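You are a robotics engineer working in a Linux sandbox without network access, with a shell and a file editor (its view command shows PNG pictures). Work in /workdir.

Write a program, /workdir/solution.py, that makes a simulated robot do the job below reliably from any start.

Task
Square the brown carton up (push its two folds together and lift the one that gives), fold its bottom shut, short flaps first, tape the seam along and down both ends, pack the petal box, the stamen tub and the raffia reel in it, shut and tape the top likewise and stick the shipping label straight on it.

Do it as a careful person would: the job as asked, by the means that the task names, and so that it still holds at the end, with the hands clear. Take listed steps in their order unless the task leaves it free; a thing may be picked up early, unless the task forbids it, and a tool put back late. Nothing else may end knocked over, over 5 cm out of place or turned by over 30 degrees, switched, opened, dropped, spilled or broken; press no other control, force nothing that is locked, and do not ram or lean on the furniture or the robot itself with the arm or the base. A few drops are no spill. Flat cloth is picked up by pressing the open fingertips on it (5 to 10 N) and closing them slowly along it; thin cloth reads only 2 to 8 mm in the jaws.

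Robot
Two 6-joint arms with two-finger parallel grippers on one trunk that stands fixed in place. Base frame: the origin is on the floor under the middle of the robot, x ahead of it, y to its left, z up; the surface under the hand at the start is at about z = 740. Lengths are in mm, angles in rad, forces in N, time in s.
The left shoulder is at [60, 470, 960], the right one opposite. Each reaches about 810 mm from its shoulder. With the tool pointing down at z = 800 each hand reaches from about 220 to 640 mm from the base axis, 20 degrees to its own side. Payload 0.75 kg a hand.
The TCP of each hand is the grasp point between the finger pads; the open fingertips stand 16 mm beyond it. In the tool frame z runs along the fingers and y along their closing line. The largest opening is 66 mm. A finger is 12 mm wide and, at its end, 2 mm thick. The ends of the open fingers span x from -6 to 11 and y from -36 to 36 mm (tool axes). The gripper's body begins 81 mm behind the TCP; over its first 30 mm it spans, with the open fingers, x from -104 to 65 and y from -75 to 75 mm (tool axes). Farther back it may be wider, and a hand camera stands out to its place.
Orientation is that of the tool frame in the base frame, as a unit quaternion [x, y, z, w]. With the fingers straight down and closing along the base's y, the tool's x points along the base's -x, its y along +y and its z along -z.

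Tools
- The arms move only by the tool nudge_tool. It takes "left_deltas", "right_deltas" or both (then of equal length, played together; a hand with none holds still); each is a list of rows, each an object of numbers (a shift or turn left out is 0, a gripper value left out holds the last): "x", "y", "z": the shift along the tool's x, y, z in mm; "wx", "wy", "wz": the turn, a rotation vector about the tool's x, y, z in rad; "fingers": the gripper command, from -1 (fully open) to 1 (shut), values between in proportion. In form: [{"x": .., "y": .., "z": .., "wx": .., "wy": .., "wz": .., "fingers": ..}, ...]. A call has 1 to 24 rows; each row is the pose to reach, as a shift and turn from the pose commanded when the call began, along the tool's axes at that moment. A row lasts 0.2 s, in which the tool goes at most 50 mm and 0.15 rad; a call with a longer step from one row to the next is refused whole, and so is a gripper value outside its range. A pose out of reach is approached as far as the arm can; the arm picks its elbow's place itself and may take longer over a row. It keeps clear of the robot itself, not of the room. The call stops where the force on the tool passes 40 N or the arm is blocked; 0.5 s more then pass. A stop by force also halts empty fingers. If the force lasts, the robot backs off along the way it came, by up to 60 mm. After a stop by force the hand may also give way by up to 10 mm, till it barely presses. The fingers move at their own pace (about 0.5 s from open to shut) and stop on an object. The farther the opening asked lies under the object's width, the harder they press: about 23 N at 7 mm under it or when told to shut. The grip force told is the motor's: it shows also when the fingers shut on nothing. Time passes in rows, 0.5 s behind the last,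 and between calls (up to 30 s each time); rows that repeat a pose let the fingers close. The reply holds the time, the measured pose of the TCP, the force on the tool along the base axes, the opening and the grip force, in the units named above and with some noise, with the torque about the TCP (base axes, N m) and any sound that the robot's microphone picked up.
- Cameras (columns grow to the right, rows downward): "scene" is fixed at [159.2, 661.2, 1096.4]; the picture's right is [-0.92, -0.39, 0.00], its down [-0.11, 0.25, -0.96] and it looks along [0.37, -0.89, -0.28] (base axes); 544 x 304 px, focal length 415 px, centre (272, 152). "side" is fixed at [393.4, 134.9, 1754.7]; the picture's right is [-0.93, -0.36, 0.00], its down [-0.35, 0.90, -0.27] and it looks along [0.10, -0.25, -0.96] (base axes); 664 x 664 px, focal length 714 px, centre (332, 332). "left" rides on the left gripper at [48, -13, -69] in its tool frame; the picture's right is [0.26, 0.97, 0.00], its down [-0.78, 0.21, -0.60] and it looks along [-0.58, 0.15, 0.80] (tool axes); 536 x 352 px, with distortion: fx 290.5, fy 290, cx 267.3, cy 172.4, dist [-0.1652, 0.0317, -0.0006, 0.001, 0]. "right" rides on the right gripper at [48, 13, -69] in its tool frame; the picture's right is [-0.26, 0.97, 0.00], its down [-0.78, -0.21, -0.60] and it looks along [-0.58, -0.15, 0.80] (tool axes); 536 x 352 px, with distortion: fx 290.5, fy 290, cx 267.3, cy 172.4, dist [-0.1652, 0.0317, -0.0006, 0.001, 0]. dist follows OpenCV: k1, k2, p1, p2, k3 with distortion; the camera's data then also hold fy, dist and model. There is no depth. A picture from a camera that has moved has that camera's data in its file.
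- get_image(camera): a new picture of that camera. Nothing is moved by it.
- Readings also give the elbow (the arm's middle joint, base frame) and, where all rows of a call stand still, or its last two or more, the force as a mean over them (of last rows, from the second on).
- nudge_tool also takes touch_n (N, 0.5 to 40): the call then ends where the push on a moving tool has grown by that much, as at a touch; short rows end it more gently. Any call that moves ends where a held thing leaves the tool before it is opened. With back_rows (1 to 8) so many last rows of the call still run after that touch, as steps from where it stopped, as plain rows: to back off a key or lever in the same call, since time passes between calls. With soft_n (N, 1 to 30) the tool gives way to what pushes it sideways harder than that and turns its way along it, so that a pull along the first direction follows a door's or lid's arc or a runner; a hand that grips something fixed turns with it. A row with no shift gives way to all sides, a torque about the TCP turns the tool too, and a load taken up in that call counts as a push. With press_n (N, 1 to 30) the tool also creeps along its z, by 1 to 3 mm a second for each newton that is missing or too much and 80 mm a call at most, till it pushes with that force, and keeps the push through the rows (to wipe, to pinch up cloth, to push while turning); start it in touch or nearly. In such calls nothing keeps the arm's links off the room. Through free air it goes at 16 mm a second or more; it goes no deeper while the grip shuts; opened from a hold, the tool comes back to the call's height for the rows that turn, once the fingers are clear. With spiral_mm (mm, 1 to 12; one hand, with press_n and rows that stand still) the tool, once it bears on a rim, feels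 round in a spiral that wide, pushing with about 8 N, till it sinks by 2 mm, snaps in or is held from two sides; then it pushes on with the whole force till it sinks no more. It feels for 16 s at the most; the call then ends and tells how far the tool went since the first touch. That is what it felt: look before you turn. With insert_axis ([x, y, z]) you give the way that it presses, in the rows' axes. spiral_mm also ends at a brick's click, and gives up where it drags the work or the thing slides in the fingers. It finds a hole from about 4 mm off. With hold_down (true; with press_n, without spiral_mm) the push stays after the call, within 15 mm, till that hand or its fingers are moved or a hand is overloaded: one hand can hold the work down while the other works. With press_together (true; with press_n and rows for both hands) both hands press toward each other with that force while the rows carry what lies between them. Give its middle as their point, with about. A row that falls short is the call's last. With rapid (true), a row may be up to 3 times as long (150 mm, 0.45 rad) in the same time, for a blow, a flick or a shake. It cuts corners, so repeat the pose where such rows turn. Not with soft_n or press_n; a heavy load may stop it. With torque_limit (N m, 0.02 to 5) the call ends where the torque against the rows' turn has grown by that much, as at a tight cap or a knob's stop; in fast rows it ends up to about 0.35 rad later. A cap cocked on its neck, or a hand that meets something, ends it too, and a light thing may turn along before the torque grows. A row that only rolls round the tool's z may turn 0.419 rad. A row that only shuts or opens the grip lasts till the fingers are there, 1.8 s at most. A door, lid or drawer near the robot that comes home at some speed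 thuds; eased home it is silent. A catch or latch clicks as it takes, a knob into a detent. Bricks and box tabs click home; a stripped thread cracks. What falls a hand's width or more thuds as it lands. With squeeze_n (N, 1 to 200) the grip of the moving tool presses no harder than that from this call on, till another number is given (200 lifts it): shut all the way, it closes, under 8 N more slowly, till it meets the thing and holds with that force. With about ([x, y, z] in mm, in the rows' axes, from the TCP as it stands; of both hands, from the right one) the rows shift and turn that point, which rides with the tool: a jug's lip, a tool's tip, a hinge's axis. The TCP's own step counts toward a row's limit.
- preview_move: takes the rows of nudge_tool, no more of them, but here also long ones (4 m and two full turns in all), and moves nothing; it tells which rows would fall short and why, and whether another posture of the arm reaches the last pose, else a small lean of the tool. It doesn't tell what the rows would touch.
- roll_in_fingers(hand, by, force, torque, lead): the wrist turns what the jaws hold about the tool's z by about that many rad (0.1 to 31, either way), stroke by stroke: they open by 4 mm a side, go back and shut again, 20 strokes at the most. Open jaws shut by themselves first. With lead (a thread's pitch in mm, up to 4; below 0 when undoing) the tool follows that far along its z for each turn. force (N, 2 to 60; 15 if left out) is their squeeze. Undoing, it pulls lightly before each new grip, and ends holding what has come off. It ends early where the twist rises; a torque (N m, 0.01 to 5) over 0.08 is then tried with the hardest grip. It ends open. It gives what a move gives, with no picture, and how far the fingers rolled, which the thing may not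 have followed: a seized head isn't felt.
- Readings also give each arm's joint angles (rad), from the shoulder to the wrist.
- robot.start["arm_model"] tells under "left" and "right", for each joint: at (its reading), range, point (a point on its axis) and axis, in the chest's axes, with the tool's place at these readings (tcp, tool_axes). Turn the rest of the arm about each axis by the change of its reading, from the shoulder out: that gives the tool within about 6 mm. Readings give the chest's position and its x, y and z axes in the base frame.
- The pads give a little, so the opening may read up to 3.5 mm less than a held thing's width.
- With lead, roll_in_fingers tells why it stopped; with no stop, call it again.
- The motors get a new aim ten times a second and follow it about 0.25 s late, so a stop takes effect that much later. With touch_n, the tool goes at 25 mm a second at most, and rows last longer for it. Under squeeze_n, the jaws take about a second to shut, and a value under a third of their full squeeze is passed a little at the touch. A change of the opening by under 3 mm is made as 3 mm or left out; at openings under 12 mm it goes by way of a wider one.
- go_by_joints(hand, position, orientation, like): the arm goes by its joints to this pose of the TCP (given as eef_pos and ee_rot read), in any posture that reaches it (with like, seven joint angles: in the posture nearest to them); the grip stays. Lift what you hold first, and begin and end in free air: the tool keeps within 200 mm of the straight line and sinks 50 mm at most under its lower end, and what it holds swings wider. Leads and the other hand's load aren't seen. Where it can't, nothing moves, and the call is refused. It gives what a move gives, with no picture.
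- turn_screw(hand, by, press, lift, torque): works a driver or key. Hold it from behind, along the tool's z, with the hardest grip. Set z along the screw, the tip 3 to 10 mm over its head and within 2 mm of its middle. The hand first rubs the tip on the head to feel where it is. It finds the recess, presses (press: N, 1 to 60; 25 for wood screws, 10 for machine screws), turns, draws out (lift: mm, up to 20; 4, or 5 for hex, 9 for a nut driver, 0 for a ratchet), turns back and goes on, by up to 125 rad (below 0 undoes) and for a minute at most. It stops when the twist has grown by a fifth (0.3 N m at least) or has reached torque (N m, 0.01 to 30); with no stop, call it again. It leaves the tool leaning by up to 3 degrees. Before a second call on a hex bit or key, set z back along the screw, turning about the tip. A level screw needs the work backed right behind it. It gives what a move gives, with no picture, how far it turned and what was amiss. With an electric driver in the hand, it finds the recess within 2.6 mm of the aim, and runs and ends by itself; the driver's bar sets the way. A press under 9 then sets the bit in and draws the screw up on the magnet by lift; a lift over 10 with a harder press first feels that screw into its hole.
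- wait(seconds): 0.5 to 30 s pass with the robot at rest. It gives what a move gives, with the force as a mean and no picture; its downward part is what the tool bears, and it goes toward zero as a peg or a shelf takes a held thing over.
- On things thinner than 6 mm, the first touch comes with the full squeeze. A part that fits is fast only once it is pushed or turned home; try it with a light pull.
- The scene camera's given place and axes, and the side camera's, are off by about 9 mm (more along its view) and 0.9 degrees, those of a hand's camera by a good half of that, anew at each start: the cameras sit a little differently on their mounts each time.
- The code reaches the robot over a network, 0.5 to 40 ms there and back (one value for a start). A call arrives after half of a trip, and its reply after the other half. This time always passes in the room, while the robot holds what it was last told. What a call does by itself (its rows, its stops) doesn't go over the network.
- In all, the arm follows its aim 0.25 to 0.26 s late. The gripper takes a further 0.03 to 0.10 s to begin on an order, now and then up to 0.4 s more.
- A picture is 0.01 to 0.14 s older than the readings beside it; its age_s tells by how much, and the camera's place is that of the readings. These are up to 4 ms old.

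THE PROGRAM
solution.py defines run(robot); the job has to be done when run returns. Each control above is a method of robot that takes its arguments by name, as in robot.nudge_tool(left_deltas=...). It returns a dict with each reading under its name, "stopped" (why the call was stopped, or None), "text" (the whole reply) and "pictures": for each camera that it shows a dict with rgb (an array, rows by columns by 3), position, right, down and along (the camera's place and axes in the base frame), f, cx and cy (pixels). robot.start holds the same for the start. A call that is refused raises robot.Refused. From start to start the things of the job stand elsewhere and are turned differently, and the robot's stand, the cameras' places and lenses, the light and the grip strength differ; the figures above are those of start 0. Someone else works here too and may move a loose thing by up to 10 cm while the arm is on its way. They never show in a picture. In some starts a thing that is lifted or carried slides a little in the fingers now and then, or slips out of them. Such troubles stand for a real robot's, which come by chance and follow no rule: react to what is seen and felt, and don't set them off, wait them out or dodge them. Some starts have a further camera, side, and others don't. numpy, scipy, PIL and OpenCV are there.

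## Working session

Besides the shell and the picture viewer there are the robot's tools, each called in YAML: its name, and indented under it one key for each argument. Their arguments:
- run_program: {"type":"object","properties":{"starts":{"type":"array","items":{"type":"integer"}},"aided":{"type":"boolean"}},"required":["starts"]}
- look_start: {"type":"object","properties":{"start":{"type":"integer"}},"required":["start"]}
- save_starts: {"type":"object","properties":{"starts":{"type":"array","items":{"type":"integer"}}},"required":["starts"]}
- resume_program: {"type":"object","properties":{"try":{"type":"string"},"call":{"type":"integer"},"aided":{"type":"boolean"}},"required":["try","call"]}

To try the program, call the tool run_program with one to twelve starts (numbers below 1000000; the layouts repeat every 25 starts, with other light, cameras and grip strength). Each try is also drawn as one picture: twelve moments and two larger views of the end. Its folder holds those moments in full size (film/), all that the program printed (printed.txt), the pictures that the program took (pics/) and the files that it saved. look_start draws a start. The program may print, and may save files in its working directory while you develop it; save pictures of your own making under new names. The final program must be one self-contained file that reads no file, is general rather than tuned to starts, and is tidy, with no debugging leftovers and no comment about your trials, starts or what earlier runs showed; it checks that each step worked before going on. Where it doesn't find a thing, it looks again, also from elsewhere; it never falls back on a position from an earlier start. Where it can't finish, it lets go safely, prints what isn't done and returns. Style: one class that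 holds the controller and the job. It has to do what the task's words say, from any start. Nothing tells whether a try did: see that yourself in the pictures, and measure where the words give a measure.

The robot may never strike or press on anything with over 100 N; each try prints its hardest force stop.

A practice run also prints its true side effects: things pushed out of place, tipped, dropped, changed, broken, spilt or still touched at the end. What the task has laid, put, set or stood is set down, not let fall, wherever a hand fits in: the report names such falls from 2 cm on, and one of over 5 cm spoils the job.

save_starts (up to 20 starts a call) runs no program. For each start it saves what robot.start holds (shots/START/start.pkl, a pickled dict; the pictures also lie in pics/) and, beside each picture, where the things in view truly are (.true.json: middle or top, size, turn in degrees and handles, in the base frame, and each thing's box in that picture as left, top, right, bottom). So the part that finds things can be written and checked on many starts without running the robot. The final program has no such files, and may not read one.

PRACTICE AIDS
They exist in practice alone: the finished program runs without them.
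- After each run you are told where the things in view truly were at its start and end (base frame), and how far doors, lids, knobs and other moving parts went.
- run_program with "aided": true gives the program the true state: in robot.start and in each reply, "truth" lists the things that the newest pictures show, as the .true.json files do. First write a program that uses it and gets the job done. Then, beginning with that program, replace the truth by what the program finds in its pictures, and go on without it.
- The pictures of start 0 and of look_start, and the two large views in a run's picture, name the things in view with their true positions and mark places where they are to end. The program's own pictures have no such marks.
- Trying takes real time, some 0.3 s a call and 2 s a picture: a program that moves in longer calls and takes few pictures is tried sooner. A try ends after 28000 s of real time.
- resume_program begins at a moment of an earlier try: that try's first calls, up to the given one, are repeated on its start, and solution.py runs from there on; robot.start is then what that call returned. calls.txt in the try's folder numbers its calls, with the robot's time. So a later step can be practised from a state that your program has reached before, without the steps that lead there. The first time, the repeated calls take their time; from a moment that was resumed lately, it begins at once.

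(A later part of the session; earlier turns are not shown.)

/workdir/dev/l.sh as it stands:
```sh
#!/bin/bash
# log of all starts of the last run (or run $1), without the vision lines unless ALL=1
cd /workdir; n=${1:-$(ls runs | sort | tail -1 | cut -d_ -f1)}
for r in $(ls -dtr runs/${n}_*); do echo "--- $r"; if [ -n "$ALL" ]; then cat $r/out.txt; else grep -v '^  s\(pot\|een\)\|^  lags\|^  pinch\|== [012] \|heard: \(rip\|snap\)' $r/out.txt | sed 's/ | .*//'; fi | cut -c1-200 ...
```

run_program:
  starts: [6,7,8]
  aided: true

```text
start 6: the program ran to its end; ended at 367 s after 322 calls; force stops 1, the hardest at 41 N; side effects: carton is still touched; carton back is still touched; carton back bottom is still touched; carton right bottom is still touched; picture: runs/118_start6/film.png
truly, at the start (base frame, mm): brown carton middle [499.0, -199.0, 742.0], turned -75.0 degrees; petal box middle [378.0, 9.0, 760.0], turned -88.0 degrees; brown carton inside top [456.0, -211.0, 828.0], turned -75.0 degrees; stamen tub middle [474.0, 130.0, 769.0], turned -70.0 degrees; raffia reel middle [483.0, 28.0, 765.0], turned -87.0 degrees; shipping label middle [562.0, 56.0, 815.0], turned -89.0 degrees; brown carton left bottom flap middle [403.0, -189.0, 749.0], turned to 0.0 degrees (shut 90.0, open 0.0); brown carton front bottom flap middle [408.0, -224.0, 742.0], turned to 0.0 degrees (shut 90.0, open 0.0); brown carton left wall middle [490.0, -165.0, 749.0], turned to 2.0 degrees (shut 90.0, open 0.0); brown carton back bottom flap middle [452.0, -388.0, 752.0], turned to 0.0 degrees (shut 90.0, open 0.0); brown carton right bottom flap middle [465.0, -421.0, 745.0], turned to -0.0 degrees (shut 90.0, open 0.0); brown carton back wall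 middle [543.0, -363.0, 752.0], turned to 178.0 degrees (shut 90.0, open 0.0); brown carton left top flap middle [576.0, -142.0, 749.0], turned to 0.0 degrees (shut 90.0, open 0.0); brown carton front top flap middle [589.0, -175.0, 742.0], turned to 0.0 degrees (shut 90.0, open 0.0); brown carton back top flap middle [634.0, -339.0, 752.0], turned to 0.0 degrees (shut 90.0, open 0.0); label feeder middle [588.0, 56.0, 777.0], turned -89.0 degrees
truly, at the end (base frame, mm): brown carton middle [476.0, -15.0, 869.0], turned 168.0 degrees; petal box middle [366.0, 111.0, 760.0], turned -89.0 degrees; brown carton inside top [460.0, -89.0, 930.0], turned 168.0 degrees; stamen tub middle [474.0, 130.0, 769.0], turned -70.0 degrees; raffia reel middle [546.0, 166.0, 765.0], turned -173.0 degrees; shipping label middle [562.0, 56.0, 815.0], turned -89.0 degrees; brown carton right bottom flap middle [377.0, -76.0, 917.0], turned to 111.3 degrees (shut 90.0, open 0.0); brown carton back bottom flap middle [439.0, -161.0, 995.0], turned to 1.5 degrees (shut 90.0, open 0.0); brown carton back wall middle [435.0, -180.0, 904.0], turned to 92.1 degrees (shut 90.0, open 0.0); brown carton right wall middle [336.0, -72.0, 886.0], turned to 87.9 degrees (shut 90.0, open 0.0); brown carton front bottom flap middle [475.0, -21.0, 959.0], turned to 33.5 degrees (shut 90.0, open 0.0); brown carton right top flap middle [331.0, -89.0, 798.0], turned to -2.4 degrees (shut 90.0, open 0.0); brown carton back top flap middle [431.0, -198.0, 812.0], turned to 0.4 degrees (shut 90.0, open 0.0); brown carton front top flap middle [471.0, -42.0, 780.0], turned to 12.1 degrees (shut 90.0, open 0.0); brown carton left bottom flap middle [535.0, -103.0, 933.0], turned to 88.4 degrees (shut 90.0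, open 0.0); brown carton left wall middle [575.0, -123.0, 886.0], turned to 87.9 degrees (shut 90.0, open 0.0)
truly, parts that move: brown carton left bottom flap turns from 90 (shut) to 0 (open) degrees: 0 at the start, 0 to 102.4 on the way, 88.4 at the end; brown carton front bottom flap turns from 90 (shut) to 0 (open) degrees: 0 at the start, -3.8 to 69.8 on the way, 33.5 at the end; brown carton left wall turns from 90 (shut) to 0 (open) degrees: 2 at the start, 2 to 135 on the way, 87.9 at the end; brown carton back bottom flap turns from 90 (shut) to 0 (open) degrees: 0 at the start, -13.5 to 10.5 on the way, 1.5 at the end; brown carton right bottom flap turns from 90 (shut) to 0 (open) degrees: -0 at the start, -0 to 111.3 on the way, 111.3 at the end; brown carton back wall turns from 90 (shut) to 0 (open) degrees: 178 at the start, 45 to 178 on the way, 92.1 at the end; brown carton left top flap turns from 90 (shut) to 0 (open) degrees: 0 at the start, 0 to 0.1 on the way, 0.1 at the end; brown carton front top flap turns from 90 (shut) to 0 (open) degrees: 0 at the start, 0 to 13.4 on the way, 12.1 at the end

start 7: the program ran to its end; ended at 88 s after 87 calls; force stops 1, the hardest at 40 N; side effects: none; picture: runs/118_start7/film.png
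truly, at the start (base frame, mm): brown carton middle [458.0, -187.0, 742.0], turned -89.0 degrees; petal box middle [320.0, 163.0, 760.0], turned -93.0 degrees; brown carton inside top [413.0, -187.0, 828.0], turned -89.0 degrees; stamen tub middle [453.0, 169.0, 769.0], turned -104.0 degrees; raffia reel middle [391.0, 57.0, 765.0], turned -75.0 degrees; shipping label middle [567.0, 79.0, 815.0], turned -70.0 degrees; brown carton left bottom flap middle [368.0, -153.0, 749.0], turned to 0.0 degrees (shut 90.0, open 0.0); brown carton front bottom flap middle [364.0, -188.0, 742.0], turned to 0.0 degrees (shut 90.0, open 0.0); brown carton left wall middle [458.0, -152.0, 749.0], turned to 2.0 degrees (shut 90.0, open 0.0); brown carton back bottom flap middle [366.0, -358.0, 752.0], turned to 0.0 degrees (shut 90.0, open 0.0); brown carton right bottom flap middle [370.0, -393.0, 745.0], turned to -0.0 degrees (shut 90.0, open 0.0); brown carton back wall middle [460.0, -357.0, 752.0], turned to 178.0 degrees (shut 90.0, open 0.0); brown carton left top flap middle [548.0, -151.0, 749.0], turned to 0.0 degrees (shut 90.0, open 0.0); brown carton front top flap middle [552.0, -186.0, 742.0], turned to 0.0 degrees (shut 90.0, open 0.0); brown carton right wall middle [460.0, -392.0, 745.0], turned to 2.0 degrees (shut 90.0, open 0.0); label feeder middle [592.0, 88.0, 777.0], turned -70.0 degrees
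truly, at the end (base frame, mm): brown carton middle [458.0, -187.0, 742.0], turned -89.0 degrees; petal box middle [320.0, 163.0, 760.0], turned -93.0 degrees; brown carton inside top [413.0, -187.0, 828.0], turned -89.0 degrees; stamen tub middle [453.0, 169.0, 769.0], turned -104.0 degrees; raffia reel middle [391.0, 57.0, 765.0], turned -75.0 degrees; shipping label middle [567.0, 79.0, 815.0], turned -70.0 degrees; red tape gun middle [486.0, -569.0, 769.0], turned -7.0 degrees; brown carton right wall middle [460.0, -392.0, 745.0], turned to 2.0 degrees (shut 90.0, open 0.0); brown carton left wall middle [458.0, -152.0, 749.0], turned to 2.0 degrees (shut 90.0, open 0.0); brown carton back wall middle [460.0, -357.0, 752.0], turned to 178.0 degrees (shut 90.0, open 0.0); brown carton right bottom flap middle [370.0, -393.0, 745.0], turned to -0.0 degrees (shut 90.0, open 0.0); brown carton left bottom flap middle [368.0, -153.0, 749.0], turned to 0.0 degrees (shut 90.0, open 0.0); brown carton left top flap middle [548.0, -151.0, 749.0], turned to 0.0 degrees (shut 90.0, open 0.0); brown carton back top flap middle [554.0, -356.0, 752.0], turned to 0.0 degrees (shut 90.0, open 0.0); brown carton back bottom flap middle [366.0, -358.0, 752.0], turned to 0.0 degrees (shut 90.0, open 0.0); brown carton front bottom flap middle [364.0, -188.0, 742.0], turned to 0.0 degrees (shut 90.0, open 0.0)
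truly, parts that move: brown carton left bottom flap turns from 90 (shut) to 0 (open) degrees: 0 at the start, 0 to 0 on the way, 0 at the end; brown carton front bottom flap turns from 90 (shut) to 0 (open) degrees: 0 at the start, 0 to 0 on the way, 0 at the end; brown carton left wall turns from 90 (shut) to 0 (open) degrees: 2 at the start, 2 to 2 on the way, 2 at the end; brown carton back bottom flap turns from 90 (shut) to 0 (open) degrees: 0 at the start, 0 to 0 on the way, 0 at the end; brown carton right bottom flap turns from 90 (shut) to 0 (open) degrees: -0 at the start, -0 to -0 on the way, -0 at the end; brown carton back wall turns from 90 (shut) to 0 (open) degrees: 178 at the start, 178 to 178 on the way, 178 at the end; brown carton left top flap turns from 90 (shut) to 0 (open) degrees: 0 at the start, 0 to 0 on the way, 0 at the end; brown carton front top flap turns from 90 (shut) to 0 (open) degrees: 0 at the start, 0 to 0 on the way, 0 at the end

start 8: the program ran to its end; ended at 314 s after 274 calls; force stops 1, the hardest at 40 N; side effects: carton back bottom is still touched; carton right bottom is still touched; picture: runs/118_start8/film.png
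truly, at the start (base frame, mm): brown carton middle [395.0, -196.0, 742.0], turned -91.0 degrees; petal box middle [302.0, 76.0, 760.0], turned -77.0 degrees; brown carton inside top [351.0, -195.0, 828.0], turned -91.0 degrees; stamen tub middle [408.0, 180.0, 769.0], turned -94.0 degrees; raffia reel middle [400.0, 84.0, 765.0], turned -88.0 degrees; shipping label middle [535.0, 145.0, 815.0], turned -112.0 degrees; brown carton left wall middle [396.0, -161.0, 749.0], turned to 2.0 degrees (shut 90.0, open 0.0); brown carton left bottom flap middle [306.0, -159.0, 749.0], turned to 0.0 degrees (shut 90.0, open 0.0); brown carton front bottom flap middle [301.0, -194.0, 742.0], turned to 0.0 degrees (shut 90.0, open 0.0); brown carton back wall middle [392.0, -366.0, 752.0], turned to 178.0 degrees (shut 90.0, open 0.0); brown carton left top flap middle [486.0, -162.0, 749.0], turned to 0.0 degrees (shut 90.0, open 0.0); brown carton back bottom flap middle [299.0, -364.0, 752.0], turned to 0.0 degrees (shut 90.0, open 0.0); brown carton front top flap middle [489.0, -197.0, 742.0], turned to 0.0 degrees (shut 90.0, open 0.0); brown carton right wall middle [392.0, -401.0, 745.0], turned to 2.0 degrees (shut 90.0, open 0.0); brown carton back top flap middle [486.0, -367.0, 752.0], turned to 0.0 degrees (shut 90.0, open 0.0); brown carton right bottom flap middle [302.0, -399.0, 745.0], turned to -0.0 degrees (shut 90.0, open 0.0)
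truly, at the end (base frame, mm): brown carton middle [462.0, -46.0, 876.0], turned 163.0 degrees; petal box middle [302.0, 76.0, 760.0], turned -77.0 degrees; brown carton inside top [436.0, -129.0, 921.0], turned 163.0 degrees; stamen tub middle [408.0, 180.0, 769.0], turned -94.0 degrees; raffia reel middle [368.0, 109.0, 765.0], turned -29.0 degrees; shipping label middle [535.0, 145.0, 815.0], turned -112.0 degrees; brown carton back bottom flap middle [420.0, -170.0, 927.0], turned to 89.9 degrees (shut 90.0, open 0.0); brown carton right bottom flap middle [358.0, -105.0, 910.0], turned to 107.5 degrees (shut 90.0, open 0.0); brown carton front bottom flap middle [456.0, -66.0, 965.0], turned to 28.5 degrees (shut 90.0, open 0.0); brown carton back wall middle [408.0, -211.0, 876.0], turned to 91.0 degrees (shut 90.0, open 0.0); brown carton right wall middle [319.0, -92.0, 876.0], turned to 89.0 degrees (shut 90.0, open 0.0); brown carton left bottom flap middle [510.0, -151.0, 923.0], turned to 89.7 degrees (shut 90.0, open 0.0); brown carton front top flap middle [462.0, -47.0, 783.0], turned to 1.6 degrees (shut 90.0, open 0.0); brown carton right top flap middle [319.0, -91.0, 786.0], turned to -0.1 degrees (shut 90.0, open 0.0); brown carton back top flap middle [409.0, -206.0, 783.0], turned to 6.1 degrees (shut 90.0, open 0.0); brown carton left wall middle [551.0, -165.0, 876.0], turned to 89.0 degrees (shut 90.0, open 0.0)
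truly, parts that move: brown carton left wall turns from 90 (shut) to 0 (open) degrees: 2 at the start, 2 to 135 on the way, 89 at the end; brown carton left bottom flap turns from 90 (shut) to 0 (open) degrees: 0 at the start, 0 to 101 on the way, 89.7 at the end; brown carton front bottom flap turns from 90 (shut) to 0 (open) degrees: 0 at the start, -2.7 to 70.9 on the way, 28.5 at the end; brown carton back wall turns from 90 (shut) to 0 (open) degrees: 178 at the start, 45 to 178 on the way, 91 at the end; brown carton left top flap turns from 90 (shut) to 0 (open) degrees: 0 at the start, 0 to 0.1 on the way, 0.1 at the end; brown carton back bottom flap turns from 90 (shut) to 0 (open) degrees: 0 at the start, -8.4 to 90.3 on the way, 89.9 at the end; brown carton front top flap turns from 90 (shut) to 0 (open) degrees: 0 at the start, 0 to 14.6 on the way, 1.6 at the end; brown carton right wall turns from 90 (shut) to 0 (open) degrees: 2 at the start, 2 to 135 on the way, 89 at the end
```

```bash
cd /workdir; bash dev/l.sh
```

```text
--- runs/118_start7
calibrated [ 454.5 -181.3    0.1    2. ] 2001 131
edge 250.0
  TEXT 86 ['stopped in row 2 (right hand): the force on the tool passed its limit at 40 N (the readings are from after the stop); the commanded pose is now the me']
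[86] l p=452,-48,765 e=0,0,0 F=3,-3,-1 r p=459,-482,777 e=0,0,0 F=3,0,-4 
== 3 square [86] t=88 w 2 B ? 0 0 -0 T ? 0 0 -0 (458,-187,742 -89 0)
TRACE RuntimeError('an arm was stopped on its way') 
   square: self.open_out(rise) 
   open_out: self.settle(0.8, **self.folds(self.lying, 0, 2, 4, 2)) 
   settle: self.move(**goals, step=10) 
   check_stop: raise RuntimeError('an arm was stopped on its way')
--- runs/118_start8
calibrated [ 391.2 -197.6   -1.4    2. ] 1739 165
edge 250.0
 pick left raffia reel [397.8  80.5  -1.5] 1 -29.069853418147787 15
[413.2 411.5 411.6 411.  411.2 411.7 410.4 410.3 409.7 408.2 407.  403.4]
== 3 square [149] t=151 w 70 B 0 0 0 -0 T ? 0 0 -0 (401,-191,742 -91 0)
== 4 stand_up [166] t=175 w 74 B 0 -2 0 -0 T ? 0 0 -0 (344,-93,877 -114 90)
== 5 prepare_bottom [208] t=224 w 87 B -0 2 52 -0 T ? -1 0 -0 (454,-54,877 160 89)
  TEXT 273 ['stopped in row 9 (right hand): the force on the tool passed its limit at 40 N (the readings are from after the stop); the commanded pose is now the me']
[273] l p=382,-35,925 e=0,0,0 F=2,-7,4 w=23.6 r p=370,-161,949 e=3,-4,4 F=2,1,4 
== 6 fold_shut [273] t=314 w 89 B 28 90 90 108 T 2 6 ? -0 (462,-46,876 163 90)
TRACE RuntimeError('an arm was stopped on its way') 
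   whole: try: step() 
   fold_shut: self.span_seam() 
   span_seam: self.move(left=[self.astride(28, 6, 4, -1, opening) for opening in (66, 55, 44, 33, 22, 11, 0, 0)] 
   check_stop: raise RuntimeError('an arm was stopped on its way')
--- runs/118_start6
calibrated [ 492.9 -197.6   14.8    2. ] 1843 164
edge 298.0
 pick left petal box [371.2  10.  -88.4] 1 -88.3543855913595 15
 pick left raffia reel [476.2  27.7  -0. ] 0.53 -6.739215993003896 15
[411.6 409.7 409.7 410.2 410.2 409.  408.3 408.1 407.3 405.7 403.9 400.4]
== 3 square [201] t=207 w 67 B 0 0 0 -0 T ? 0 0 ? (492,-167,742 -74 0)
== 4 stand_up [217] t=230 w 74 B 0 -1 0 -0 T ? 0 0 1 (351,-93,877 -116 90)
== 5 prepare_bottom [257] t=278 w 87 B -0 3 52 -0 T ? -1 0 1 (453,-50,876 160 89)
  TEXT 321 ['stopped in row 3 (right hand): the force on the tool passed its limit at 41 N (the readings are from after the stop); the commanded pose is now the me']
[321] l p=378,-16,915 e=21,25,-16 F=0,4,2 r p=378,-173,966 e=0,0,0 F=0,0,1 
== 6 fold_shut [321] t=367 w 88 B 34 2 88 111 T 12 0 ? -2 (476,-15,869 168 78)
TRACE RuntimeError('an arm was stopped on its way') 
   whole: try: step() 
   fold_shut: self.fold_right_flap() 
   fold_right_flap: self.move(right=at(angle), step=8) 
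   check_stop: raise RuntimeError('an arm was stopped on its way')
```

```bash
cd /workdir; wc -l dev/job/*.py dev/wrap.py; cat dev/wrap.py; cat dev/all.py; cat dev/b.sh; cat dev/l.sh
```

```text
  274 dev/job/a_geom.py
  460 dev/job/b_core.py
  201 dev/job/c_goods.py
  118 dev/job/c_square.py
   97 dev/job/d_stand.py
  181 dev/job/e_close.py
  167 dev/job/f_tape.py
   37 dev/job/g_flip.py
   62 dev/job/h_pack.py
   71 dev/job/i_label.py
   12 dev/job/j_job.py
   83 dev/wrap.py
 1763 total


# ======================================================== dev wrapper (not in the final program)
import pickle, builtins, traceback, os, time
np.set_printoptions(precision=1, suppress=True, linewidth=170)
def log(*a):
    with open('out.txt','a') as f: builtins.print(*a,file=f)
def I(v): return ','.join(str(int(round(x))) for x in np.ravel(v))
class Dev(CartonPacker):
    verbose=False
    def __init__(s,robot):
        s.n=0; s.truth={}; s.has=list(robot.start['pictures']); s.note(robot.start); CartonPacker.__init__(s,robot)
    def note(s,r):
        for t in r.get('truth',[]): s.truth[t['name']]=t; t['n']=s.n
    def save(s):
        d={k:v for k,v in s.__dict__.items() if k not in('robot','reading')}; d['reading']={k:v for k,v in s.reading.items() if k!='pictures'}
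        pickle.dump(d,open(f'state{s.n}.pkl','wb'))
    def call(s,name,**kw):
        r=CartonPacker.call(s,name,**kw); s.n+=1; s.note(r)
        extra=[l for l in r['text'].split('\n') if l and not l.startswith(('left_','right_','chest','time_s','stops so far','taken')) and 'allow a turn' not in l]
        if extra: log('  TEXT',s.n,[l[:150] for l in extra])
        return r
    def show(s,hands=HANDS,more=''):
        o=f'[{s.n}]'
        for h in hands:
            p,R=s.pose(h); o+=f" {h[0]} p={I(p)} e={I(p-s.aim[h][0])} F={I(s.force(h))}"+(f" w={s.opening(h):.1f}" if s.reading[h+'_gripper_force']>1 and s.opening(h)>0.5 else '')
        log(o,more)
    def move(s,left=None,right=None,**kw):
        try: CartonPacker.move(s,left,right,**kw)
        except RuntimeError: s.show(); raise
        s.save()
        if s.verbose: s.show([h for h,w in zip(HANDS,(left,right)) if w is not None])
    def travel(s,*a,**k):
        CartonPacker.travel(s,*a,**k); s.save()
    def view(s,hand):
        v=CartonPacker.view(s,hand); v['n']=s.n; s.save()
        pickle.dump(dict(reading=s.reading,error=s.error,tone=s.table_tone,truth=s.truth),open(f'view{s.n}.pkl','wb'))
        return v
    def look(s,cam,name=None):
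        pic=s.call('get_image',camera=cam)['pictures'][cam]; s.save()
        if name: cv2.imwrite(f'{name}.png',pic['rgb'][:,:,::-1])
    def angles(s):
        T={k[13:]:t for k,t in s.truth.items() if k.startswith('brown carton') and t.get('n',0)>=s.n-2}
        g=lambda n:(f"{T[n]['now']:.0f}" if n in T else '?')
        w=[T[k]['now'] if k!='back wall' else 180-T[k]['now'] for k in('left wall','right wall','back wall') if k in T]
        t=T.get('')
        return ' '.join(['w',I(w[:1]),'B',*[g(k+' bottom flap') for k in ('front','back','left','right')],'T',*[g(k+' top flap') for k in ('front','back','left','right')],f"({I(t['centre'])} {t['yaw']:.0f} {t['tilt']})" if t else ''])
def resume(robot,run,n):
    import glob
    d=Dev.__new__(Dev); d.__dict__.update(pickle.load(open(glob.glob(f'/workdir/runs/{run}*/state{n}.pkl')[0],'rb'))); d.robot=robot
    return d
def run(robot):
    try: main(robot)
    except Exception as e: log('TRACE',repr(e),*[f'\n   {f.name}: {f.line[:110]}' for f in traceback.extract_tb(e.__traceback__)[1:] if f.name not in('move','rows','stations','call','travel')][-4:])
def _probe(s,name=None,cam='side'):
    s.look(cam if cam in s.has else 'scene',name or f'p{s.n}'); s.show(HANDS,s.angles())
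Dev.probe=_probe; Dev.has=('scene','side')
def true_gun(s):
    t=s.truth['red tape gun']; return vec(*(vec(*t['centre'][:2])+rz(t['yaw'])[:2,:2]@(44,14.7)-s.offset),t['yaw'])
def _gun(s):
    t=s.truth['red tape gun']; p,R=s.pose('right'); o=np.r_[s.offset,0]
    h=(vec(*t['handles'][0])-o-p)@R@GUN_IN_HAND; v=(vec(*t['centre'])-t['handles'][0])@R@GUN_IN_HAND
    tw=heading(v)-np.degrees(np.arctan2(18,94)); pv=np.degrees(np.arctan2(-v[2],v[0])); rol=h+ry(pv)@rz(tw)@vec(236,-31,0)
    w=(p+R@GUN_IN_HAND@rol-vec(*s.box[:2],s.rim))@rz(s.box[2])
    return f"t={s.reading['time_s']:.0f} gun h={I(h-vec(-46,-5.4,2))} tw={tw:.0f} pv={pv:.0f} roller={I(w)}"+('' if t.get('n',0)>=s.n-1 else ' STALE')
def _gprobe(s,cam='side'):
    s.look(cam if cam in s.has else 'scene',f'p{s.n}'); s.show(HANDS,_gun(s)+' '+s.angles().split('T')[1])
Dev.gprobe=_gprobe; Dev.offset=vec(-2.2,-2.8)

def brief(s):
    """truth of what is in the newest pictures, against what the program believes"""
    o=s.angles()
    for n in list(GOODS)+['shipping label','red tape gun']:
        t=s.truth.get(n)
        if t and t.get('n',0)>=s.n-2: o+=f" | {n.split()[-1]} {I(t['centre'])} {t['yaw']:.0f}"+(f" tilt {t['tilt']}" if t['tilt'] else '')
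    return o
def whole(d,first=0,last=99,quiet=True):
    if quiet: Dev.probe=Dev.gprobe=lambda s,*a,**k:None
    for k,step in enumerate(f for _,fs in d.steps() for f in fs):
        if first<=k<=last:
            try: step()
            finally:
                n=d.n; d.save(); d.look('side' if 'side' in d.has else 'scene',f'p{n}'); log(f"== {k} {step.__name__} [{n}] t={d.reading['time_s']:.0f}",brief(d))
def main(robot):
    whole(Dev(robot))
#!/bin/bash
cd /workdir; cat dev/job/[a-y]_*.py dev/wrap.py "$@" > solution.py
#!/bin/bash
# log of all starts of the last run (or run $1), without the vision lines unless ALL=1
cd /workdir; n=${1:-$(ls runs | sort | tail -1 | cut -d_ -f1)}
for r in $(ls -dtr runs/${n}_*); do echo "--- $r"; if [ -n "$ALL" ]; then cat $r/out.txt; else grep -v '^  s\(pot\|een\)\|^  lags\|^  pinch\|== [012] \|heard: \(rip\|snap\)' $r/out.txt | sed 's/ | .*//'; fi | cut -c1-200; done
```

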